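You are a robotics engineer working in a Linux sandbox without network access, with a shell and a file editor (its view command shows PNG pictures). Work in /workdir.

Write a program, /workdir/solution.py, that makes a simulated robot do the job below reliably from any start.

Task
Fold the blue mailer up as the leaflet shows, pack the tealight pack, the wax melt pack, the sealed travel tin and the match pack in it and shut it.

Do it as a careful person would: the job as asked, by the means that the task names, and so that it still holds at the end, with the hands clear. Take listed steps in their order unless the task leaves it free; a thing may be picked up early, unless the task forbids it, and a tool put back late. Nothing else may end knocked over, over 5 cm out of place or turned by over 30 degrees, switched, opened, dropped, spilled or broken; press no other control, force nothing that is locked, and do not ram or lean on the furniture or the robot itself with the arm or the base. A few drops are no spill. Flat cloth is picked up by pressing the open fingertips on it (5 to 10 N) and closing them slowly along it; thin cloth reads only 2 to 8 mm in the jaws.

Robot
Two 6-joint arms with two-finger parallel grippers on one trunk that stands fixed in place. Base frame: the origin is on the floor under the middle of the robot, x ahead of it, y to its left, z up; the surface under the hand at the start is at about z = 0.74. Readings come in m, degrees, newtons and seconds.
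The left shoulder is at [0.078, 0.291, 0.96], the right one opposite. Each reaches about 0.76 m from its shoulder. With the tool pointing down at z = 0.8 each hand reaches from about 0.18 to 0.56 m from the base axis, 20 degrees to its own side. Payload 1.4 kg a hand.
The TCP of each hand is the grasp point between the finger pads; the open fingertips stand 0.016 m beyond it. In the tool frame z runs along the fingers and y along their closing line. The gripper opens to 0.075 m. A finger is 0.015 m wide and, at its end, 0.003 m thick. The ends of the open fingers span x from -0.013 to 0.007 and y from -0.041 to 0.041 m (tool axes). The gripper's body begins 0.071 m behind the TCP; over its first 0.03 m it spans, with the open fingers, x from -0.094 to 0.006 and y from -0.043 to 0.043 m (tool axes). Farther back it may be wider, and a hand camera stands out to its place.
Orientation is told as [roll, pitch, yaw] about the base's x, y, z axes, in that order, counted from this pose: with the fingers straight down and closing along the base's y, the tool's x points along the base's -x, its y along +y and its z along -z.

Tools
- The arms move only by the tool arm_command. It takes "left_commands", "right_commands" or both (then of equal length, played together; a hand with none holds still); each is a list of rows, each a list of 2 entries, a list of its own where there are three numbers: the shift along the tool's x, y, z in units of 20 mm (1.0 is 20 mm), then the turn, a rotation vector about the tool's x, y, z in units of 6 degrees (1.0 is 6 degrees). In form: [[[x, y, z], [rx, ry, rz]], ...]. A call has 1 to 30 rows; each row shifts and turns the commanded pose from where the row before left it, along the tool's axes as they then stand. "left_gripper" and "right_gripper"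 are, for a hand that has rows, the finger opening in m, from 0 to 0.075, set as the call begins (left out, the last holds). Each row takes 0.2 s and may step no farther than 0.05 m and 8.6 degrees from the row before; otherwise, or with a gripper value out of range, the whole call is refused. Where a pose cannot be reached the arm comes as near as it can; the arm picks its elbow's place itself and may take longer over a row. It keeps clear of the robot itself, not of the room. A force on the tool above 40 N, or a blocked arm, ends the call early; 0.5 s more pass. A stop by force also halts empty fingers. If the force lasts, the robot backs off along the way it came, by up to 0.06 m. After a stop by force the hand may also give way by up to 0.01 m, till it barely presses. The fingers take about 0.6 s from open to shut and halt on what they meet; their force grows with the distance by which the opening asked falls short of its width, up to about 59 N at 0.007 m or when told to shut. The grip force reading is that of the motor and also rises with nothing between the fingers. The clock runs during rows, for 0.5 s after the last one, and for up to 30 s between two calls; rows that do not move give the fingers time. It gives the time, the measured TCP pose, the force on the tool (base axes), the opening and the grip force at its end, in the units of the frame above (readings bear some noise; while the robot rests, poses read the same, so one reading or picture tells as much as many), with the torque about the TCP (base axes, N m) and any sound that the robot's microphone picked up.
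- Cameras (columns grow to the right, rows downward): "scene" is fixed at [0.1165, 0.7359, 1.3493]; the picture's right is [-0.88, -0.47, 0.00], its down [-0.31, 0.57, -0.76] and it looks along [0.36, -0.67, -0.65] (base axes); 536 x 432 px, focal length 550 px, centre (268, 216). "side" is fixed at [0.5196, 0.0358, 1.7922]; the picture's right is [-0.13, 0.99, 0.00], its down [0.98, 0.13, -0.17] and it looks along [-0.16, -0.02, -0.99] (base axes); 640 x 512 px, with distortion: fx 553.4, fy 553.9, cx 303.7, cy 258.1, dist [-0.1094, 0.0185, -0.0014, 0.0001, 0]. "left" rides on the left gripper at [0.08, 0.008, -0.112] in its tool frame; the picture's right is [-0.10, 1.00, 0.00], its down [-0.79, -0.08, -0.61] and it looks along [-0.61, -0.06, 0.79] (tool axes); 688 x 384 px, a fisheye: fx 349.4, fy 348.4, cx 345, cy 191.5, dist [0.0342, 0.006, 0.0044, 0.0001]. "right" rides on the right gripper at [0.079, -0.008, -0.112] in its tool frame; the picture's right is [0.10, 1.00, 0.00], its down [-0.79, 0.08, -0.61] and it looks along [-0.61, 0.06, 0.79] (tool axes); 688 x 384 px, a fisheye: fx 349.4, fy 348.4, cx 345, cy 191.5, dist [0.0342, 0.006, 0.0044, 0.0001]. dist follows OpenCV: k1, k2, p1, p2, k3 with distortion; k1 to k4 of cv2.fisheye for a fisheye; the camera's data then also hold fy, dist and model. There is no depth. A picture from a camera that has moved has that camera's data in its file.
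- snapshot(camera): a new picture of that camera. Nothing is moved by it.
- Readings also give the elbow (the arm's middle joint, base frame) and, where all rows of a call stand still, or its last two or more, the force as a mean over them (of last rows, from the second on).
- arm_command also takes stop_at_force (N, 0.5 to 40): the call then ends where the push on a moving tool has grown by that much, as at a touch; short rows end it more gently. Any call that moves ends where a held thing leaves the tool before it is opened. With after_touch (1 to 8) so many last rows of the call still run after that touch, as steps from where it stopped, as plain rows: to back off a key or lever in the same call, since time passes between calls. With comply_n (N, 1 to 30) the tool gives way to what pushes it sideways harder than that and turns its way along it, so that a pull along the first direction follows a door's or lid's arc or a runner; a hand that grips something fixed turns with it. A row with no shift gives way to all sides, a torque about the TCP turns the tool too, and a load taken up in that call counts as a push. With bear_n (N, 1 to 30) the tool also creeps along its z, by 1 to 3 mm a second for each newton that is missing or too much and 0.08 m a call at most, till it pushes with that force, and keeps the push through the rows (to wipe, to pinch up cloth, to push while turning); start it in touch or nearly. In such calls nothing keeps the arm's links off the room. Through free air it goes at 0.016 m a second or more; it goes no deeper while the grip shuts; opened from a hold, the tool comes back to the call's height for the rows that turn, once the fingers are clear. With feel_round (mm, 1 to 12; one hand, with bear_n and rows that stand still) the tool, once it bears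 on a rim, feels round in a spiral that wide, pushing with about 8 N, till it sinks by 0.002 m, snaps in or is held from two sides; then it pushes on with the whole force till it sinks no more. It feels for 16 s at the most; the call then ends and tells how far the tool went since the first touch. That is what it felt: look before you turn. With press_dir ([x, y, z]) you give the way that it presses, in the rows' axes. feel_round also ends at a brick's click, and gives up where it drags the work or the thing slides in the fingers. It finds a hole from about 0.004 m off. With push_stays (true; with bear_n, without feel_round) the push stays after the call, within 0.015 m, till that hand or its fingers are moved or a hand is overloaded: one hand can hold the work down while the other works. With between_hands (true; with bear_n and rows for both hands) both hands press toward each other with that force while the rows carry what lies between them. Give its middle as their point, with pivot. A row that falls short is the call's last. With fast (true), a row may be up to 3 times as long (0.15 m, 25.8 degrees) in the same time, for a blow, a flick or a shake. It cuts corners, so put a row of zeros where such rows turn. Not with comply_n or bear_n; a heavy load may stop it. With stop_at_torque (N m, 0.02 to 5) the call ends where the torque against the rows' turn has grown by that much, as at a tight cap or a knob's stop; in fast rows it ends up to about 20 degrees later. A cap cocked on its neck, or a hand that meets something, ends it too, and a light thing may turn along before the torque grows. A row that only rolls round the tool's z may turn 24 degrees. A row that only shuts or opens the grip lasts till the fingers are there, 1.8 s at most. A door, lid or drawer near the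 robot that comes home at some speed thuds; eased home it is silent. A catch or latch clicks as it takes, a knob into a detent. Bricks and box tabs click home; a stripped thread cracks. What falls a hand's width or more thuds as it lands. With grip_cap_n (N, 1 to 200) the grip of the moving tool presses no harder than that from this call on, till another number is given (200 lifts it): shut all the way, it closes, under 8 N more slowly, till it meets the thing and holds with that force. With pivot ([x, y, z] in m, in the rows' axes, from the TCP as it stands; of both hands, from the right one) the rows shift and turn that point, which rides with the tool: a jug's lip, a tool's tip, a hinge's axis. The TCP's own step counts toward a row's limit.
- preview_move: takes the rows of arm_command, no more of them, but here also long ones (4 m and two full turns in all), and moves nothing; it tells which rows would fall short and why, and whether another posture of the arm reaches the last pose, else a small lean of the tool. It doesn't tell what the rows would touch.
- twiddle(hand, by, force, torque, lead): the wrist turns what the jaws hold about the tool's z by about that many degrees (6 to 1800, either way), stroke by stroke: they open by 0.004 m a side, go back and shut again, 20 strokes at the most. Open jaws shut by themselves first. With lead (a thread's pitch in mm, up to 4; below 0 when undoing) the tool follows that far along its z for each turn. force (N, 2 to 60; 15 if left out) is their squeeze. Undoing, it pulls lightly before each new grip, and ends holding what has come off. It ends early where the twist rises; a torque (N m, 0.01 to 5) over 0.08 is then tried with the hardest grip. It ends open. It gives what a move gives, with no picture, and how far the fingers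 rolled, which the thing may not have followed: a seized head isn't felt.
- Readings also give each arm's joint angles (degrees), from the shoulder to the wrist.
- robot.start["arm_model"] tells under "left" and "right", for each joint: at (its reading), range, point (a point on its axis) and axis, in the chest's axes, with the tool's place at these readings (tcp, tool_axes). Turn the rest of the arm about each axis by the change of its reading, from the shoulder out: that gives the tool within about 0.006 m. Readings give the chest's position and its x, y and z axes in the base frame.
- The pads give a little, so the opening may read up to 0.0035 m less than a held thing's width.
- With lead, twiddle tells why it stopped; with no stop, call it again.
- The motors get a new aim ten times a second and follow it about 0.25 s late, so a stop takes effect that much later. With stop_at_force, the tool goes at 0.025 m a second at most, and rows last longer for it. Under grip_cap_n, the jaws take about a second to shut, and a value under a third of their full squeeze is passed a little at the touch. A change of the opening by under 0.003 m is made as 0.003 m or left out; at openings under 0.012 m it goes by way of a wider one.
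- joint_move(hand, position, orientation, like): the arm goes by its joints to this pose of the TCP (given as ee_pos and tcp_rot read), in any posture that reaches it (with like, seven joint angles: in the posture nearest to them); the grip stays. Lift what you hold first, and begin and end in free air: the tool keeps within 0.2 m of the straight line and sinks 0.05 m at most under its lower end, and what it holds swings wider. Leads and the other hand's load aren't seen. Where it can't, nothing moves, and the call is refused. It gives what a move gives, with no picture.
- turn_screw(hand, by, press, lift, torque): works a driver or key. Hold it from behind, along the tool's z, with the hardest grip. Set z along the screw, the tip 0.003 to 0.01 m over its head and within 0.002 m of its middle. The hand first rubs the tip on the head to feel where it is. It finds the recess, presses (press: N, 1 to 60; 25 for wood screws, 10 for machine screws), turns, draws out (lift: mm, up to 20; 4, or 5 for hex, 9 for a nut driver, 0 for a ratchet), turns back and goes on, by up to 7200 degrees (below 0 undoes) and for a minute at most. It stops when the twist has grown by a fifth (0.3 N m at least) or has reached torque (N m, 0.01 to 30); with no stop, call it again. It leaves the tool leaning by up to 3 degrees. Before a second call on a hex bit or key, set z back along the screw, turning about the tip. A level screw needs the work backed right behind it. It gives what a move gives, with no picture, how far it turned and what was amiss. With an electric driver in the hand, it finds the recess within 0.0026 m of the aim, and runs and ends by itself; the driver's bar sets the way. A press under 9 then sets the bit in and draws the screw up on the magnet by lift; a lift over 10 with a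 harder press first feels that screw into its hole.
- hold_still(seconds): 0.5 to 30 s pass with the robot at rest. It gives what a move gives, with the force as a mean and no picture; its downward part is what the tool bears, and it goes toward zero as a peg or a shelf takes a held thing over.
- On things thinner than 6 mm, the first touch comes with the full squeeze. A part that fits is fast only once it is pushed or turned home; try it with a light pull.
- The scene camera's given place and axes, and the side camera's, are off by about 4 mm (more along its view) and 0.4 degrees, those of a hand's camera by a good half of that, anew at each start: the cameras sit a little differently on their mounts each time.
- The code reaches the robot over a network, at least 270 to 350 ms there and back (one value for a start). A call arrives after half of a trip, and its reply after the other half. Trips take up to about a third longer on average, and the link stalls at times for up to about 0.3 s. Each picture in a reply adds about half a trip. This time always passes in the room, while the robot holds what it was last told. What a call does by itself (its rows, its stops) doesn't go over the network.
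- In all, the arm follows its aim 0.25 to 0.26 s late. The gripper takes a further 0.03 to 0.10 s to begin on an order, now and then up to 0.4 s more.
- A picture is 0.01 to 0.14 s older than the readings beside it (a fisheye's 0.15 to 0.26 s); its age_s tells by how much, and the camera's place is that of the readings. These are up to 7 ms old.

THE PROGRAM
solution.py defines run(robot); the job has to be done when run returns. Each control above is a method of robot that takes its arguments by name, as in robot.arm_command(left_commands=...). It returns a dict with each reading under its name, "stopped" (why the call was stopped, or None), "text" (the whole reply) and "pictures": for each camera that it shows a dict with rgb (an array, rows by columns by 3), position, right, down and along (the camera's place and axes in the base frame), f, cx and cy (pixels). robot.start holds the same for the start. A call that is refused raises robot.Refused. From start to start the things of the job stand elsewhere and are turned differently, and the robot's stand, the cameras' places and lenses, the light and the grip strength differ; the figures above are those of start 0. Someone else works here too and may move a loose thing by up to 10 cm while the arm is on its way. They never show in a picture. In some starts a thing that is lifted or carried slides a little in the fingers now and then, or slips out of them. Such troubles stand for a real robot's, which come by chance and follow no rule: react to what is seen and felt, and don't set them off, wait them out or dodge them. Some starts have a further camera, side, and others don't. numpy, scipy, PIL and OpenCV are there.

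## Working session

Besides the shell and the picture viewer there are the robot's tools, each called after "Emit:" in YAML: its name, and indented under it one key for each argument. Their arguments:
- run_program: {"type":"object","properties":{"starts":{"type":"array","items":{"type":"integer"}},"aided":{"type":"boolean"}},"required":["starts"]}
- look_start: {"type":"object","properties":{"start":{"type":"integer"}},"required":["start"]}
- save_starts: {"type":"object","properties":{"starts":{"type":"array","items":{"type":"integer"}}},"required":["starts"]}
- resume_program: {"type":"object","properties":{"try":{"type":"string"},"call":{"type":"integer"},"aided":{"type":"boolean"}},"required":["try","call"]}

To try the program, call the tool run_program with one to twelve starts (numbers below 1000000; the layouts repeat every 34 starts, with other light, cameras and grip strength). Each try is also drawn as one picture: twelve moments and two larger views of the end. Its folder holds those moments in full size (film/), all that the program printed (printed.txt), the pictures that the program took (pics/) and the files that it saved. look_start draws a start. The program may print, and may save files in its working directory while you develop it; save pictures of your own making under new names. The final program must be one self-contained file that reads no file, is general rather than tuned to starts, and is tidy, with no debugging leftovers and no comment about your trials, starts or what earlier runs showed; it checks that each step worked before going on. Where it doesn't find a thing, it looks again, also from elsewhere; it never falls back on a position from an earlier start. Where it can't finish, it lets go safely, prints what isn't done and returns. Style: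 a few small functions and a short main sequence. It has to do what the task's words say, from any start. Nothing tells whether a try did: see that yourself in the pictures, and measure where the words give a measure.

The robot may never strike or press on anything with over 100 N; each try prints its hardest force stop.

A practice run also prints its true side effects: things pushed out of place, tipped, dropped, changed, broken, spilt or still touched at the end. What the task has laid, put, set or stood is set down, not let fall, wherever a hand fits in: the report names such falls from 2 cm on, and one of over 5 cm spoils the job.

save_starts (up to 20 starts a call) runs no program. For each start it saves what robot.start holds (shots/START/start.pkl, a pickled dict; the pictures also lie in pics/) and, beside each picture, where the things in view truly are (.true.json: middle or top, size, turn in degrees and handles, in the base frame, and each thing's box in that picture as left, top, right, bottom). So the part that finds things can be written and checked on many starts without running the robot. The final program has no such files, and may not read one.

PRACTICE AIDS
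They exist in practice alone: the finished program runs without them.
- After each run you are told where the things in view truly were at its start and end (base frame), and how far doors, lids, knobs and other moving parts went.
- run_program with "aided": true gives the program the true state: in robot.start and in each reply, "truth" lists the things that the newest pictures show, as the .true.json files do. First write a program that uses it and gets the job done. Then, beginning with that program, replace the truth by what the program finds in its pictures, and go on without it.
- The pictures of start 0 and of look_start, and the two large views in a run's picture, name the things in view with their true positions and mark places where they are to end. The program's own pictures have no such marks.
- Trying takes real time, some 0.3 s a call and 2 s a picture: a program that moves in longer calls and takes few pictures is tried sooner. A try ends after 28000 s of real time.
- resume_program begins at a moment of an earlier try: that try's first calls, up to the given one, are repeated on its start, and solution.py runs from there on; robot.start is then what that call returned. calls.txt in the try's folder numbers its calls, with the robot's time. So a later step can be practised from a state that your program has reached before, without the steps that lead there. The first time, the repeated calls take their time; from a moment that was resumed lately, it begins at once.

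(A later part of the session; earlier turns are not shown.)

```bash
cd /workdir; wc -l src/*.py tools/*.py; cat src/base.py src/blank.py
```

```text
   96 src/base.py
   44 src/blank.py
   78 src/dev.py
    8 src/e1.py
  138 src/fold.py
   67 src/oldrig.py
  193 src/rig.py
  149 src/see.py
  163 src/steps.py
   34 tools/armid.py
   34 tools/armid2.py
   24 tools/armid3.py
   21 tools/cam.py
  105 tools/dry.py
   23 tools/geo.py
   25 tools/keep.py
   20 tools/keep2.py
    5 tools/kins.py
   13 tools/logs.py
   97 tools/model.py
   14 tools/mont.py
   40 tools/pnp.py
   16 tools/tab.py
 1407 total
import numpy as np
import cv2
from scipy.optimize import least_squares
from scipy.spatial.transform import Rotation as Rot

DOWN = np.diag([-1.0, 1.0, -1.0])


def unit(v):
    v = np.asarray(v, float)
    return v / np.linalg.norm(v)


def turn(axis, degrees):
    return cv2.Rodrigues(unit(axis) * np.radians(degrees))[0]


def pose(p, R=np.eye(3)):
    T = np.eye(4)
    T[:3, :3], T[:3, 3] = R, p
    return T


def apply(T, P):
    return np.asarray(P, float) @ T[:3, :3].T + T[:3, 3]


def rpy(r, p, y):
    return Rot.from_euler('xyz', [r, p, y], degrees=True).as_matrix() @ DOWN


def rotvec(R):
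    return Rot.from_matrix(R).as_rotvec()


def blend(A, B, s):
    w = rotvec(A[:3, :3].T @ B[:3, :3])
    return pose(A[:3, 3] + s * (B[:3, 3] - A[:3, 3]), A[:3, :3] @ Rot.from_rotvec(s * w).as_matrix())


def apart(A, B):
    return np.linalg.norm(A[:3, 3] - B[:3, 3]), np.degrees(np.linalg.norm(rotvec(A[:3, :3].T @ B[:3, :3])))


class Kin:
    def __init__(self, model, chest):
        use = [0, 1, 3, 4, 5, 6]
        self.at = np.radians(np.array(model['at'])[use])
        self.lo, self.hi = np.radians(np.array(model['range'])[use]).T
        self.point = np.array(model['point'])[use] + chest
        self.axis = np.array([unit(a) for a in np.array(model['axis'])[use]])
        R = Rot.from_matrix(np.array(model['tool_axes']).T).as_matrix()
        self.tool = pose(np.array(model['tcp']) + chest, R)
        self.K = [np.cross(np.eye(3), a) for a in self.axis]

    def fk(self, q):
        R, t, pts, axes = np.eye(3), np.zeros(3), [], []
        for K, a, p, d in zip(self.K, self.axis, self.point, q - self.at):
            pts.append(R @ p + t)
            axes.append(R @ a)
            J = np.eye(3) + np.sin(d) * K + (1 - np.cos(d)) * K @ K
            t, R = t + R @ (p - J @ p), R @ J
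        return pose(t, R) @ self.tool, np.array(pts), np.array(axes)

    def jac(self, q):
        T, pts, axes = self.fk(q)
        return T, np.vstack([np.cross(axes, T[:3, 3] - pts).T, axes.T])

    def ik(self, T, q=None):
        q = self.at.copy() if q is None else q.copy()
        for _ in range(60):
            F, J = self.jac(q)
            e = np.r_[T[:3, 3] - F[:3, 3], cv2.Rodrigues(T[:3, :3] @ F[:3, :3].T)[0].ravel()]
            if np.abs(e).max() < 2e-5:
                return q, np.degrees(min((q - self.lo).min(), (self.hi - q).min()))
            d = J.T @ np.linalg.solve(J @ J.T + 1e-4 * np.eye(6), e)
            q = np.clip(q + d * min(1, 0.4 / np.abs(d).max()), self.lo - 0.7, self.hi + 0.7)
        return q, -99.0


def project(p, P):
    d = np.asarray(P, float) - np.asarray(p['position'])
    x, y, z = d @ np.asarray(p['right']), d @ np.asarray(p['down']), d @ np.asarray(p['along'])
    if p.get('model') == 'fisheye':
        r = np.hypot(x, y) + 1e-12
        t, k = np.arctan2(r, z), p['dist']
        t = t * (1 + k[0] * t ** 2 + k[1] * t ** 4 + k[2] * t ** 6 + k[3] * t ** 8)
        u, v = x / r * t, y / r * t
    else:
        u, v = x / z, y / z
        if 'dist' in p:
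            k1, k2, p1, p2, k3 = p['dist']
            r2 = u * u + v * v
            g = 1 + k1 * r2 + k2 * r2 ** 2 + k3 * r2 ** 3
            u, v = u * g + 2 * p1 * u * v + p2 * (r2 + 2 * u * u), v * g + p1 * (r2 + 2 * v * v) + 2 * p2 * u * v
    return np.stack([p['cx'] + p['f'] * u, p['cy'] + p.get('fy', p['f']) * v], -1)
from base import *

CARD = 0.0025


def mirrored(points):
    return points + [(-x, y) for x, y in points[::-1]]


def build_panels():
    """name -> (parent, point on the crease, its axis, outline) in mm, in the flat blank's frame."""
    X, Y = np.array([1.0, 0, 0]), np.array([0, 1.0, 0])
    panels = {
        'base': (None, None, None, mirrored([(93, -59), (93, 59)])),
        'front': ('base', (0, -59), -X, mirrored([(0, -106), (6, -108), (9, -112), (10, -116.5), (90, -116.5), (90, -59)])),
        'back': ('base', (0, 59), X, mirrored([(90, 59), (90, 117)])),
        'lid': ('back', (0, 117), X, mirrored([(82, 117), (82, 231.4)])),
        'tuck': ('lid', (0, 231.4), X, mirrored([(77.5, 231.4), (77.5, 264), (75, 273), (69, 280), (60, 283)])),
    }
    ear = [(90, 62), (140, 62), (145, 66), (145, 98), (121, 112), (90, 115)]
    for side, s in (('L', -1), ('R', 1)):
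        parts = {
            'outer': ('base', 93.2, [(93.2, -59.5), (151.2, -59.5), (151.2, 59.5), (93.2, 59.5)]),
            'top': ('outer' + side, 151.2, [(151.2, -55.5), (158, -55.5), (158, 55.5), (151.2, 55.5)]),
            'inner': ('top' + side, 158, [(158, -55.5), (214, -52.5), (214, 52.5), (158, 55.5)]),
            'fear': ('front', 90, [(x, -y) for x, y in ear[::-1]]),
            'bear': ('back', 90, ear),
            'wing': ('lid', 82, [(82, 120), (92, 122), (103, 129), (113, 139), (122, 152), (131, 168), (131, 207), (82, 225)]),
        }
        for name, (parent, x, outline) in parts.items():
            panels[name + side] = (parent, (s * x, 0), -s * Y, [(s * u, v) for u, v in outline][::s])
    return panels


PANELS = build_panels()


def panel_poses(angles):
    poses = {'base': np.eye(4)}
    for name, (parent, point, axis, _) in PANELS.items():
        if parent:
            R, p = turn(axis, angles.get(name, 0.0)), np.array([*point, CARD * 500]) / 1000
            poses[name] = poses[parent] @ pose(p - R @ p, R)
    return poses
```

```bash
cd /workdir; cat src/see.py src/rig.py
```

```text
from base import *
from blank import *

SLOTS = [[(sx * 84, sy * 18.5), (sx * 84, sy * 43.5), (sx * 89, sy * 43.5), (sx * 89, sy * 18.5)][::sx * sy] for sx in (-1, 1) for sy in (-1, 1)]


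def edge_samples(spacing=4.0):
    """Points along every panel's outline: panel number, point, direction of the edge."""
    rows = []
    for k, (name, panel) in enumerate(PANELS.items()):
        for outline in [panel[3]] + (SLOTS if name == 'base' else []):
            for a, b in zip(np.array(outline, float), np.roll(outline, -1, 0)):
                n = int(np.linalg.norm(b - a) / spacing)
                rows += [[k, *(a + (b - a) * (i + 0.5) / n) / 1000, CARD / 2, *unit(b - a), 0] for i in range(n)]
    rows = np.array(rows)
    return rows[:, 0].astype(int), rows[:, 1:4], rows[:, 4:]


def panel_masks():
    masks = np.zeros((len(PANELS), 900, 900), np.uint8)
    for mask, (name, panel) in zip(masks, PANELS.items()):
        for outline, value in [(panel[3], 1)] + [(s, 0) for s in SLOTS if name == 'base']:
            cv2.fillPoly(mask, [np.int32((np.array(outline) + (225, 140)) * 32)], value, shift=4)
    return masks


EDGE_PANEL, EDGE_POINT, EDGE_ALONG = edge_samples()
MASKS = panel_masks()


def cast(frames, origin, rays):
    """For rays from origin: the number of the first panel met (-1: none) and how far along the ray it is."""
    first, depth = np.full(len(rays), -1), np.full(len(rays), np.inf)
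    for k, T in enumerate(frames):
        o, d = T[:3, :3].T @ (origin - T[:3, 3]), rays @ T[:3, :3]
        t = (CARD / 2 - o[2]) / (d[:, 2] + 1e-12)
        cell = np.clip((o[:2] + t[:, None] * d[:, :2] + (0.225, 0.14)) * 2000 + 0.5, 0, 899).astype(int)
        hit = (t > 0) & (t < depth) & (MASKS[k, cell[:, 1], cell[:, 0]] > 0)
        first[hit], depth[hit] = k, t[hit]
    return first, depth


def frames_of(M, angles):
    return np.array([M @ T for T in panel_poses(angles).values()])


def camera_pose(pic):
    return pose(pic['position'], Rot.from_matrix(np.array([pic['right'], pic['down'], pic['along']]).T).as_matrix())


def posed(pic, C):
    return dict(pic, position=C[:3, 3], right=C[:3, 0], down=C[:3, 1], along=C[:3, 2])


def sample(image, uv):
    uv = uv.astype(np.float32)
    return cv2.remap(image, uv[..., 0], uv[..., 1], cv2.INTER_LINEAR, borderMode=cv2.BORDER_REPLICATE)


def blueness(rgb):
    rgb = rgb.astype(np.float32)
    return (rgb[..., 2] - rgb[..., 0]) / (rgb[..., 2] + rgb[..., 0] + 12)


def find_edges(pic, frames, reach):
    """Seeks the blank's visible outline in a picture, up to reach pixels from where the model puts it."""
    F, eye = frames[EDGE_PANEL], np.asarray(pic['position'])
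    R = F[:, :3, :3]
    P = np.einsum('nij,nj->ni', R, EDGE_POINT) + F[:, :3, 3]
    along, normal = np.einsum('nij,nj->ni', R, EDGE_ALONG), R[:, :, 2]
    out = np.cross(P - eye, along)
    out *= (np.sign(np.sum(out * np.cross(along, normal), 1)) / (np.linalg.norm(out, axis=1) + 1e-12))[:, None]
    face = np.sign(np.sum(out * normal, 1))[:, None] * CARD / 2
    own, near = cast(frames, eye, P - 0.0012 * out - eye)
    behind, _ = cast(frames, eye, P + 0.002 * out - eye)
    P = P + face * normal
    uv = project(pic, P)
    t = project(pic, P + 0.001 * along) - uv
    n = np.c_[t[:, 1], -t[:, 0]] / (np.linalg.norm(t, axis=1, keepdims=True) + 1e-9)
    n *= np.sign(np.sum(n * (project(pic, P + 0.001 * out) - uv), 1))[:, None]
    h, w = pic['rgb'].shape[:2]
    ok = (own == EDGE_PANEL) & (behind < 0) & (uv > 3).all(1) & (uv < (w - 4, h - 4)).all(1) & ((P - eye) @ pic['along'] > 0.02)
    if ok.sum() < 5:
        return None
    i = np.flatnonzero(ok)
    s = np.arange(-reach - 3, reach + 3.1, 0.5)
    side = np.c_[n[i, 1], -n[i, 0]][:, None]
    line = uv[i, None] + s[None, :, None] * n[i, None]
    rgb = sum(sample(pic['rgb'], line + d * side).astype(np.float32) for d in (-1, 0, 1)) / 3
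    blue, red = blueness(rgb), rgb[..., 0]
    fall = (blue[:, 2:-10] - blue[:, 10:-2]) * (blue[:, :-12] > 0.06) * (blue[:, 12:] < -0.03) * (red[:, 12:] > 50)
    j = np.argmax(fall * np.exp(-0.25 * (s[6:-6] / reach) ** 2), 1)
    rows = np.arange(len(i))[:, None]
    window = (rgb[..., 0] - 0.5 * rgb[..., 2])[rows, j[:, None] + np.arange(13)]
    low, high = window[:, :6].min(1, keepdims=True), window[:, 7:].max(1, keepdims=True)
    rise = np.clip((window - low) / (high - low + 1e-6), 0, 1)
    rise[np.arange(13) < np.argmin(window[:, :6], 1)[:, None]] = 0
    rise[np.arange(13) > 7 + np.argmax(window[:, 7:], 1)[:, None]] = 1
    offset = s[6 + j] + 3.25 - 0.5 * rise.sum(1)
    good = fall[rows[:, 0], j] > 0.12
    i, offset = i[good], offset[good]
    return dict(panel=EDGE_PANEL[i], point=EDGE_POINT[i] + face[i] * [0, 0, 1], uv=uv[i] + offset[:, None] * n[i], normal=n[i], sought=int(ok.sum()))


def edge_misfit(pic, frames, e):
    F = frames[e['panel']]
    P = np.einsum('nij,nj->ni', F[:, :3, :3], e['point']) + F[:, :3, 3]
    return np.sum((project(pic, P) - e['uv']) * e['normal'], 1)


def twist(x):
    return pose(x[:3], cv2.Rodrigues(x[3:6])[0])


def fit_edges(model, spread, reaches, x=None):
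    """Robust fit of the parameters x (prior: zero +- spread); model(x) gives the pictures and the panels' frames."""
    spread = np.asarray(spread, float)
    x = np.zeros(len(spread)) if x is None else x.copy()
    for reach in reaches:
        pics, frames = model(x)
        edges = [find_edges(p, frames, reach) for p in pics]

        def misfit(x):
            pics, frames = model(x)
            return np.concatenate([edge_misfit(p, frames, e) for p, e in zip(pics, edges) if e] + [[]])
        r0, x0 = misfit(x), x.copy()
        J = np.array([(misfit(x + d) - r0) / 1e-3 for d in np.diag(spread * 1e-3)]).T
        for scale in np.geomspace(reach / 2, max(0.5, reach / 8), 8):
            r = r0 + J @ ((x - x0) / spread)
            w = 0.25 / (1 + (r / scale) ** 2) ** 2 / max(1, scale) ** 2
            H = J.T @ (J * w[:, None]) + np.eye(len(x))
            x = x - spread * np.linalg.solve(H, J.T @ (w * r) + x / spread)
    r = misfit(x)
    return x, dict(cov=np.linalg.inv(H) * np.outer(spread, spread), r=r, edges=edges, good=int((abs(r) < 1.2).sum()))


def find_tip(pic, guess):
    """The pixel of the dark fingertip's apex near guess, or None."""
    u, v = np.int32(guess) - (24, 22)
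    light = cv2.resize(pic['rgb'][v:v + 50, u:u + 48].max(2).astype(np.float32), None, fx=4, fy=4, interpolation=cv2.INTER_CUBIC)
    finger, ground = np.percentile(light[150:], 15), np.median(light[:30])
    if ground < 1.5 * finger + 10:
        return None
    _, labels = cv2.connectedComponents(np.uint8(light < (finger + ground) / 2))
    rows, cols = np.nonzero(labels == np.argmax(np.bincount(labels[-1], minlength=2)[1:]) + 1)
    if len(rows) < 800 or rows.min() < 8:
        return None
    top = rows < rows.min() + 10
    return np.array([u + (cols[top].mean() + 0.5) / 4 - 0.5, v + rows.min() / 4 - 0.5])
from base import *
from blank import *
from see import *

TABLE = 0.74
SPRING = np.array([80, 80, 80, 10, 10, 10.0])
FLEX = np.array([0.31, 0.07, 0.03, 0.04, 0.1, 0.11])
APEX = np.array([[0.007, -0.0385, 0.0133], [0.007, 0.0385, 0.0133]])
NAME = {'L': 'left', 'R': 'right'}
FOLDS = list(PANELS)[1:]


class Belief:
    """A Gaussian over the arms' and cameras' errors, the mailer's place and its fold angles."""
    ARM = [0.05] * 6 + [0.004] * 3 + [0.008] * 3
    CAMERA = [0.004, 0.004, 0.007] + [0.007] * 3
    PARTS = dict(left=ARM, right=ARM, scene=CAMERA, side=CAMERA, jitter=[0.0006] * 3 + [0.002] * 3,
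                 place=[0.02, 0.02, 0.1], **{name: [0.05] for name in FOLDS})

    def __init__(self):
        ends = np.cumsum([len(v) for v in self.PARTS.values()])
        self.index = {k: np.arange(e - len(v), e) for (k, v), e in zip(self.PARTS.items(), ends)}
        self.x = np.zeros(ends[-1])
        self.cov = np.diag(np.concatenate(list(self.PARTS.values())) ** 2)

    def get(self, name, x=None):
        return (self.x if x is None else x)[self.index[name]]

    def reset(self, name, value, spread):
        i = self.index[name]
        self.x[i], self.cov[i], self.cov[:, i] = value, 0, 0
        self.cov[i, i] = np.square(spread)

    def loosen(self, name, spread):
        i = self.index[name]
        self.cov[i, i] += np.square(spread)

    def place(self, x=None):
        p = self.get('place', x)
        return pose([p[0], p[1], TABLE], turn([0, 0, 1], np.degrees(p[2])))

    def angles(self, x=None):
        return {name: float(self.get(name, x)[0]) for name in FOLDS}

    def frames(self, x=None):
        return frames_of(self.place(x), self.angles(x))

    def update(self, views, reaches):
        """Fits the belief to the edges in the views: (camera, function from the state to the posed picture)."""
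        self.reset('jitter', 0, self.PARTS['jitter'])
        sigma = np.sqrt(np.diag(self.cov))
        parts = {camera for camera, _ in views} | {'jitter', 'place'} | {f for f in FOLDS if sigma[self.index[f]] > 0.1}
        active = np.concatenate([self.index[k] for k in parts])
        prior, x = np.linalg.inv(self.cov / np.outer(sigma, sigma)), self.x.copy()
        for reach in reaches:
            frames = self.frames(x)
            found = [(view, find_edges(view(x), frames, reach)) for _, view in views]
            found = [(view, e) for view, e in found if e]
            if not found:
                return 0

            def misfit(x):
                frames = self.frames(x)
                return np.concatenate([edge_misfit(view(x), frames, e) for view, e in found])
            r0, x0 = misfit(x), x.copy()
            J = np.zeros((len(r0), len(x)))
            for i in active:
                J[:, i] = (misfit(x + np.eye(len(x))[i] * sigma[i] * 0.01) - r0) * 100
            for scale in np.geomspace(reach / 2, max(0.5, reach / 8), 8):
                r = r0 + J @ ((x - x0) / sigma)
                w = 0.25 / (1 + (r / scale) ** 2) ** 2 / max(1, scale) ** 2
                H = J.T @ (J * w[:, None]) + prior
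                x = x - sigma * np.linalg.solve(H, J.T @ (w * r) + prior @ ((x - self.x) / sigma))
        self.x, self.cov = x, np.linalg.inv(H) * np.outer(sigma, sigma)
        self.found = found
        return int((abs(misfit(x)) < 1.2).sum())


class Hand:
    """One arm: turns true poses and forces into commands, and readings into true poses and forces."""

    def __init__(self, rig, side):
        start = rig.robot.start
        self.rig, self.name = rig, NAME[side]
        self.kin = Kin(start['arm_model'][self.name], np.array(start['chest position']))
        self.cmd = self.read()
        self.mount = np.linalg.inv(self.cmd) @ camera_pose(start['pictures'][self.name])
        self.shift = np.zeros(3)

    def reading(self, key):
        return self.rig.last[self.name + '_' + key]

    def read(self):
        return pose(self.reading('ee_pos'), rpy(*self.reading('tcp_rot')))

    def solve(self, T):
        return self.kin.ik(T, np.radians(self.reading('joint angles'))[[0, 1, 3, 4, 5, 6]])[0]

    def bent(self, read):
        q = self.solve(read)
        return q + FLEX * (q - self.solve(self.cmd))

    def corrected(self, q, x=None):
        e = self.rig.belief.get(self.name, x)
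        T = self.kin.fk(q + e[:6])[0]
        return pose(T[:3, 3] + e[6:9], cv2.Rodrigues(e[9:])[0] @ T[:3, :3])

    def true(self):
        return self.corrected(self.bent(self.read()))

    def command(self, T, force=(0, 0, 0), point=None):
        """The command under which the tool stands at T while it pushes with force at point."""
        e = self.rig.belief.get(self.name)
        q = self.solve(pose(T[:3, 3] - e[6:9], cv2.Rodrigues(-e[9:])[0] @ T[:3, :3]))
        lever = T[:3, :3] @ [0, 0, 0.015] if point is None else point - T[:3, 3]
        torque = self.kin.jac(q)[1].T @ np.r_[force, np.cross(lever, force)]
        sprung = torque / SPRING
        sprung /= max(1, np.degrees(abs(sprung).max()) / 13)
        return self.kin.fk(q - e[:6] + (1 + FLEX) * sprung)[0]

    def push(self):
        """The force that the fingertips exert, from how far the joints are sprung."""
        q = self.solve(self.read())
        T, J = self.kin.jac(q)
        A = J[:3].T + np.cross(J[3:].T, T[:3, :3] @ [0, 0, 0.015])
        return np.linalg.lstsq(A / SPRING[:, None], self.solve(self.cmd) - q, rcond=None)[0]

    def view(self, pic):
        q = self.bent(camera_pose(pic) @ np.linalg.inv(self.mount))
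        belief, mount = self.rig.belief, pose(-self.shift) @ self.mount
        return lambda x: posed(pic, self.corrected(q, x) @ twist(belief.get('jitter', x)) @ mount)

    def tip_shift(self, pic):
        """Where the open fingertips stand in the hand camera's picture, as a shift of the tool."""
        pic = posed(pic, self.mount)
        tips = [find_tip(pic, uv) for uv in project(pic, APEX)]
        if any(t is None for t in tips):
            return None
        fit = least_squares(lambda m: (project(pic, APEX + m / 1000) - tips).ravel(), np.zeros(3))
        return fit.x / 1000 if abs(fit.fun).max() < 1.5 else None


class Rig:
    def __init__(self, robot):
        self.robot, self.last, self.belief = robot, robot.start, Belief()
        self.hands = {side: Hand(self, side) for side in 'LR'}

    def send(self, paths, step=0.02, deg=6.0, grip=None, wait=0, **options):
        """Plays the commanded poses of both hands together; False if the robot stopped short."""
        grip = grip or {}
        paths = {h: [self.hands[h].cmd] + paths.get(h, []) for h in {*paths, *grip}}
        n = max(2, *map(len, paths.values()))
        paths = {h: p + p[-1:] * (n - len(p)) for h, p in paths.items()}
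        ways = {h: p[:1] for h, p in paths.items()}
        for i in range(1, n):
            gaps = [apart(p[i - 1], p[i]) for p in paths.values()]
            k = max(1, *(int(np.ceil(max(d / step, a / deg) - 1e-6)) for d, a in gaps))
            for h, p in paths.items():
                ways[h] += [blend(p[i - 1], p[i], (j + 1) / k) for j in range(k)]
        ways = {h: w + w[-1:] * wait for h, w in ways.items()}
        for first in range(0, max(map(len, ways.values())) - 1, 30):
            call = dict(options)
            for h, way in ways.items():
                way = way[first:first + 31]
                steps = [np.linalg.inv(A) @ B for A, B in zip(way, way[1:])]
                call[NAME[h] + '_commands'] = [[(D[:3, 3] / 0.02).tolist(), (np.degrees(rotvec(D[:3, :3])) / 6).tolist()] for D in steps]
                if h in grip:
                    call[NAME[h] + '_gripper'] = float(grip[h])
                self.hands[h].cmd = way[-1]
            self.last = self.robot.arm_command(**call)
            odd = [l for l in self.last['text'].split('\n') if not l.startswith(('clock', 'left', 'right', 'chest', 'stopped'))]
            if odd or self.last['stopped']:
                print('  !!', self.last['clock'], self.last['stopped'], odd)
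            if self.last['stopped']:
                for h in ways:
                    self.hands[h].cmd = self.hands[h].read()
                return False
        return True

    def move(self, **options):
        """Moves the hands (L=, R=) through true poses; a tuple adds the force to push with there."""
        paths = {h: options.pop(h) for h in 'LR' if h in options}
        paths = {h: p if isinstance(p, list) else [p] for h, p in paths.items()}
        return self.send({h: [self.hands[h].command(*(a if isinstance(a, tuple) else (a,))) for a in p] for h, p in paths.items()}, **options)

    def view(self, camera):
        reply = self.robot.snapshot(camera=camera)
        self.truth = reply.get('truth')
        pic = self.pic = reply['pictures'][camera]
        for hand in self.hands.values():
            if hand.name == camera:
                return camera, hand.view(pic)
        return camera, lambda x: posed(pic, camera_pose(pic) @ twist(self.belief.get(camera, x)))
```

```bash
cd /workdir; cat src/fold.py src/steps.py
```

```text
from rig import *

X, Y, Z = np.eye(3)
SIGN = {'L': -1, 'R': 1}
OTHER = {'L': 'R', 'R': 'L'}
TIP = np.array([0.001, 0.0, 0.0153])


def aim(spin=0, out=0, back=0):
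    """A hand's axes in the mailer's frame: fingers down and closing along x, camera in front;
    then spun about z, and its body leant toward +y (back) and +x (out)."""
    return turn(Y, out) @ turn(X, -back) @ turn(Z, spin) @ np.array([[0, -1, 0], [-1, 0, 0], [0, 0, -1.0]])


class Arc:
    """The way of a fingertip that rides at a point of a panel while a crease turns."""

    def __init__(self, job, crease, point, axes, panel=None, pad=0, **bent):
        self.job, self.crease, self.point, self.axes, self.pad = job, crease, point, axes, pad
        self.panel, self.bent = panel or crease, bent
        self.centre = (self.at(0) + self.at(180)) / 2
        self.radius = np.linalg.norm(self.at(0) - self.centre)

    def at(self, angle):
        return self.job.on_panel(self.panel, self.point, **self.bent, **{self.crease: angle})

    def outward(self, angle):
        return (self.at(angle) - self.centre) / self.radius

    def spot(self, angle, across=0.0, along=0.0, shift=(0, 0, 0)):
        force = across * self.outward(angle + 90) - along * self.outward(angle)
        axes = self.axes(angle) if callable(self.axes) else self.axes
        return self.job.spot(self.at(angle) + shift, axes, self.pad, force)

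    def felt(self, near):
        """The angle at which the fingertip stands, and how hard it turns the panel."""
        tip, force = self.job.feel(self.job.worker, self.pad)
        d = tip - self.centre
        angle = near + np.degrees(np.arctan2(d @ self.outward(near + 90), d @ self.outward(near)))
        return angle, force @ self.outward(angle + 90)


class Job:
    """Two-handed work in the mailer's frame (mm), which may be mirrored in x."""

    def __init__(self, rig):
        self.rig, self.belief, self.holding = rig, rig.belief, None
        self.sides('R')

    def sides(self, worker, mirror=None):
        self.worker, self.helper, self.mirror = worker, OTHER[worker], mirror or SIGN[worker]

    def frame(self):
        return self.belief.place() @ np.diag([self.mirror, 1, 1, 1])

    def name(self, panel):
        """The panel's full name; of a pair, the one on the +x side."""
        return panel if panel in PANELS else panel + 'LR'[self.mirror > 0]

    def angle(self, panel):
        return self.belief.angles()[self.name(panel)]

    def expect(self, spread=3.0, **angles):
        for panel, angle in angles.items():
            self.belief.reset(self.name(panel), angle, spread)

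    def on_panel(self, panel, point, **bent):
        angles = {**self.belief.angles(), **{self.name(k): v for k, v in bent.items()}}
        flip = np.array([self.mirror, 1, 1])
        return flip * apply(panel_poses(angles)[self.name(panel)], flip * point / 1000) * 1000

    def spot(self, point, axes, pad=0, force=(0, 0, 0)):
        """Pose, force and contact point of a hand whose fingertip is at point; pad is the tip's offset along the closing line."""
        M = self.frame()
        P, R = apply(M, np.divide(point, 1000)), M[:3, :3] @ axes @ np.diag([1, self.mirror, 1])
        return pose(P - R @ (TIP + self.mirror * pad / 1000 * Y), R), M[:3, :3] @ force, P

    def feel(self, side, pad=0):
        """A fingertip's place and push."""
        hand, back = self.rig.hands[side], np.linalg.inv(self.frame())
        return apply(back @ hand.true(), TIP + self.mirror * pad / 1000 * Y) * 1000, back[:3, :3] @ hand.push()

    def help(self, spots, grip=None, **options):
        return self.rig.move(**{self.helper: spots}, grip=None if grip is None else {self.helper: grip / 1000}, **options)

    def work(self, spots, grip=None, **options):
        """Moves the working hand, while a holding hand takes up half of its sideways push."""
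        paths = {self.worker: spots}
        if self.holding:
            T, press, P = self.holding
            paths[self.helper] = [(T, press - 0.5 * s[1] * [1, 1, 0] - np.linalg.norm(s[1]) * Z, P) for s in spots]
        return self.rig.move(**paths, grip=None if grip is None else {self.worker: grip / 1000}, **options)

    def hold(self, point, axes, press=7, above=70):
        """Pins the mailer to the table with the helping hand's closed fingertips."""
        p = np.array([*point, 4.0])
        self.help([self.spot(p + above * Z, axes)], grip=0, step=0.03, deg=8)
        self.holding = self.spot(p, axes, force=-press * Z)
        self.help([self.spot(p + 10 * Z, axes), self.spot(p, axes), self.holding], step=0.012)

    def pinch(self, point, axes, above=60):
        """Takes an upright wall from above with the helping hand."""
        self.help([self.spot(np.add(point, above * Z), axes)], grip=40, step=0.03, deg=8)
        self.holding = self.spot(point, axes)
        self.help([self.holding], step=0.015)
        self.help([self.holding], grip=0, wait=3)

    def bear(self, press):
        """Presses the pinched mailer down."""
        T, _, P = self.holding
        self.holding = T, -press * Z, P
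        self.help([T, self.holding], step=0.012)

    def heel(self, degrees):
        """Lifts the pinched mailer's +x side, about the far end of its other side flap."""
        M, foot = self.frame(), np.array([-0.2, 0, 0])
        R = turn(Y, -degrees)
        self.help([self.holding[0], M @ pose(foot - R @ foot, R) @ np.linalg.inv(M) @ self.holding[0]], step=0.012)

    def let_go(self, above=70, grip=None):
        T, self.holding = self.holding[0], None
        if grip:
            self.help([T], grip=grip, wait=2)
        self.help([T, pose(above / 1000 * Z) @ T], step=0.015)

    def sweep(self, arc, start, end, across, along=0.0, stride=20):
        """Turns a panel along an arc, pushing as hard as it proves to need. Gives the angle reached."""
        aimed = start
        for _ in range(int((end - start) / stride) + 5):
            goal = min(end, aimed + stride)
            self.work([arc.spot(a, across, along) for a in np.linspace(aimed, goal, 2 + int(abs(goal - aimed) / 15))[1:]], step=0.008)
            aimed = goal
            reached, across = arc.felt(aimed)
            self.expect(**{arc.crease: reached})
            say(self, '%s %.0f>%.1f T%.1f' % (arc.crease, aimed, reached, across), arc.pad)
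            if aimed == end and reached > end - 1.5:
                break
        return reached
from fold import *


def crack(job, arc, height, push):
    """Lifts a flat panel by a finger's friction on its edge, till the crease keeps a slight bend."""
    edge, out = arc.at(0) * (1, 1, 0), unit(arc.outward(0) * (1, 1, 0))
    job.work([job.spot(edge + 12 * out + 50 * Z, arc.axes, arc.pad)], grip=2 * abs(arc.pad), step=0.03, deg=8)
    job.work([job.spot(edge + gap * out, arc.axes, arc.pad, -inward * out - down * Z) for gap, inward, down in ((9, 0, 0), (8, 0, 4), (0, 1, 4), (0, push, 3))], step=0.008)
    say(job, 'in', arc.pad, True)
    job.work([arc.spot(a, min(a / 20, 1) * 200 / arc.radius, push) for a in np.linspace(0, height, 6)[1:]], step=0.008, wait=1)
    say(job, 'top %.1f %.1f' % arc.felt(height), arc.pad, True)
    peek(job, 'top')
    job.work([arc.spot(height - 12, 1, push - 1), arc.spot(height - 22, 0, push / 2), arc.spot(height - 24), arc.spot(height - 24, shift=20 * out)], step=0.008)
    job.expect(**{arc.crease: height - 21})
    peek(job, 'rest')


def crack_lid(job):
    job.hold((0, 100), aim(-90, -5, -12))
    crack(job, Arc(job, 'lid', (0, 283, 1), aim(-90, 0, 14), panel='tuck', pad=14, tuck=6), 30, 7)
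    job.let_go(30)


def raise_back(job):
    job.hold((0, -10), aim(-90, -5, -38), above=30)
    rod, bend = aim(-90, 0, 45), job.angle('lid')
    under = np.array([0, 268, 3.0])
    job.work([job.spot(under + shift, rod) for shift in ((0, 45, 25), (0, 25, 0), (0, 5, 0), (0, -3, 30))], grip=0, step=0.015)
    way = [(10, 'tuck', 271, 10), (30, 'tuck', 271, 15), (50, 'tuck', 268, 18), (62, 'lid', 215, 15), (72, 'lid', 160, 9), (80, 'back', 106, 0)]
    job.work([Arc(job, 'back', (0, y, -2), aim(-90, 0, 50), panel, lid=bend + give, tuck=3).spot(a, 120 / (y - 59)) for a, panel, y, give in way], step=0.015)
    job.expect(back=80)
    peek(job, 'slid')
    arc = Arc(job, 'back', (0, 106, -2), lambda a: aim(-90, 0, np.interp(a, (100, 150), (50, 35))))
    job.sweep(arc, 80, 135, 3)
    peek(job, 'pushed')
    job.sweep(arc, 135, 150, 7)
    peek(job, 'pushed', ('scene', 'left', 'right'))
    job.work([arc.spot(a, max(0, (a - 100) / 10)) for a in (135, 120, 100, 85)] + [job.spot((0, 200, 70), rod)], step=0.015)
    job.expect(back=85, lid=-10)
    peek(job, 'rest')


def tipped(job, degrees, axes, shift=(0, 0, 0)):
    """A hand that straddles the tuck flap while the mailer is tipped about its back crease."""
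    crease = np.array([0, 59.0, 0])
    point = crease + turn(X, -degrees) @ (job.on_panel('tuck', (0, 255, 1)) + shift - crease)
    return job.spot(point, turn(X, -degrees * 0.6) @ axes)


def slip_under(job, point, rod, outward, axes):
    """Tips the mailer backward, lays the working hand's closed fingers at point and lowers the mailer onto them."""
    job.help([tipped(job, 0, axes, 60 * Z)], grip=45, step=0.03, deg=8)
    job.help([tipped(job, a, axes) for a in (0, 10, 20, 30, 38)], step=0.015)
    peek(job, 'tipped')
    job.work([job.spot(point + 45 * outward + 40 * Z, rod), job.spot(point + 25 * outward, rod), job.spot(point, rod)], grip=0, step=0.02, deg=8)
    job.help([tipped(job, a, axes) for a in (30, 20, 10, 4)] + [tipped(job, 4, axes, 60 * Z)], step=0.015)
    peek(job, 'lowered')


def raise_front(job):
    rod = aim(-90, 0, -45)
    slip_under(job, np.array([45, -104, 3.0]), rod, -Y, aim(-90, -40, 0))
    job.expect(front=17)
    job.help([job.spot((-60, 40, 255), aim(-90, -45, 0)), job.spot((-90, 0, 200), aim(-90, -45, -5))], grip=0, step=0.03)
    job.hold((-45, 22), aim(-90, -25, -10), 18, above=100)
    peek(job, 'held')
    arc = Arc(job, 'front', (45, -105, -2), lambda a: aim(-90, np.interp(a, (20, 80), (0, 8)), np.interp(a, (100, 150), (-45, -42))))
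    job.sweep(arc, 10, 130, 5, stride=30)
    peek(job, 'pushed')
    job.sweep(arc, 130, 147, 6, 2)
    peek(job, 'pushed', ('scene', 'left', 'right'))
    job.work([arc.spot(a, max(0, (a - 100) / 10)) for a in (135, 120, 100, 85)] + [job.spot((45, -140, 70), rod)], step=0.015)
    job.expect(front=85)
    peek(job, 'rest')


GRASP = (-50, -58, 25), aim(-90, -30, 0)


def carry(job, place):
    """Drags the pinched mailer to a new place (x, y, yaw)."""
    start, (T, _, P) = job.belief.get('place').copy(), job.holding
    back, way = np.linalg.inv(job.belief.place()), []
    for s in np.linspace(0, 1, 13):
        job.belief.reset('place', start + s * (place - start), (0.003, 0.003, 0.03))
        move = job.belief.place() @ back
        way.append(pose(0.008 * Z) @ move @ T)
    job.holding = move @ T, np.zeros(3), apply(move, P)
    job.help(way + [job.holding], step=0.015)


def fold_ear(job, ear):
    if ear == 'fear':
        arc = Arc(job, ear, (132, -72, -5), aim(90, 32, 0))
    else:
        arc = Arc(job, ear, (134, 74, -5), lambda a: aim(*(np.interp(a, (10, 60, 100), v) for v in ((0, 30, 90), (43, 40, 36), (-10, -30, -20)))), back=86)
    start = -50 if ear == 'bear' else -25
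    job.work([arc.spot(start, shift=(45, 0, 50)), arc.spot(start)], grip=0, step=0.03, deg=8)
    peek(job, 'ready')
    job.sweep(arc, start, 145, 2, stride=60)
    peek(job, 'pushed', ('scene', NAME[job.worker]))
    job.work([arc.spot(a) for a in (120, 90, 60)] + [arc.spot(60, shift=(45, 0, 50))], step=0.02)
    job.expect(**{ear: 82})
    peek(job, 'rest')


def right_back(job):
    """Stands the back wall up again by pressing its ear down."""
    axes = aim(90, 22, -15)
    top = job.on_panel('bear', (135, 104, 1))
    low = job.on_panel('bear', (135, 104, 1), back=93)
    job.work([job.spot(top + (30, 0, 50), axes), job.spot(top + 15 * Z, axes)], grip=0, step=0.03, deg=8)
    job.work([job.spot(top, axes), job.spot(low, axes, force=-2.5 * Z)], step=0.008, wait=1)
    say(job, 'pressed'); peek(job, 'pressed', (NAME[job.worker], 'scene'))
    job.work([job.spot(top + 15 * Z, axes), job.spot(top + (30, 0, 50), axes)], step=0.015)
    peek(job, 'rest', (NAME[job.worker], 'scene'))


def fold_side(job):
    cam, width = (NAME[job.worker],), 46

    def finger(x, z, lean, pad=0, force=(0, 0)):
        return job.spot((x, -15, z), aim(0, lean, np.interp(lean, (0, 30, 45), (-28, -25, 0))), pad, (force[0], 0, force[1]))

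    def under(outer, roll, reach, *rest):
        return finger(*job.on_panel('inner', (reach, 0, -2), outer=outer, top=roll, inner=roll)[::2], *rest)
    job.work([finger(265, 50, 45)], grip=0, step=0.03, deg=8)
    job.heel(12)
    job.holding, held = None, job.holding
    job.work([finger(240, 10, 45), finger(185, 10, 45)], step=0.02)
    job.holding = held
    job.bear(16)
    peek(job, 'lowered', cam)
    job.work([under(20, 4, 192, 45, 0, (-2, 1.5)), under(40, 7, 192, 45, 0, (-2, 1.5))], step=0.015)
    job.work([under(*stage, width / 2, force) for *stage, force in ((55, 10, 194, 42, (-2, 1)), (80, 14, 194, 35, (-2, 0)), (90, 25, 192, 30, (-2, -1)), (90, 37, 190, 28, (-1, -2)))], grip=width, step=0.015)
    say(job, 'up', width / 2, True); peek(job, 'up', cam)
    job.work([finger(x, z, lean, width / 2, (0, -3)) for x, z, lean in ((55, 63, 28), (53, 50, 15))], step=0.008)
    say(job, 'over', width / 2, True); peek(job, 'over', cam)
    job.work([finger(x, z, lean, width / 2, (0, -3)) for x, z, lean in ((52, 38, 5), (52, 30, 0))], step=0.008)
    say(job, 'down', width / 2, True); peek(job, 'down', cam)
    job.rig.send({}, grip={job.worker: 0.028}, wait=1)
    job.work([finger(83, 22, 0)], step=0.008)
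    say(job, 'w28', 14, True); peek(job, 'w28', cam)
    job.rig.send({}, grip={job.worker: 0}, wait=3)
    say(job, 'shut'); peek(job, 'shut', cam)
    job.work([finger(90, 22, 0)], grip=0, wait=2, grip_cap_n=4)
    say(job, 'eased %.1f' % job.rig.hands[job.worker].reading('finger_force')); peek(job, 'eased', cam)
    job.work([finger(90, 22, 0, 0, (0, -12))], step=0.008, wait=1)
    say(job, 'pushed'); peek(job, 'pushed', cam)
    job.work([finger(90, 22, 0)], step=0.008)
    job.rig.send({}, grip={job.worker: 0.035}, wait=2, grip_cap_n=200)
    job.work([finger(90, 80, 0), finger(120, 110, 10)])
    peek(job, 'rest', cam)


def swap(job):
    """The working hand takes over the front wall, and the other hand becomes the worker."""
    job.let_go(70, grip=40)
    job.help([job.spot((-170, -40, 110), aim(-60, -30, 0))], step=0.03, deg=8)
    job.sides(job.helper)
    peek(job, 'free')
    job.pinch(*GRASP)
    job.bear(10)
```

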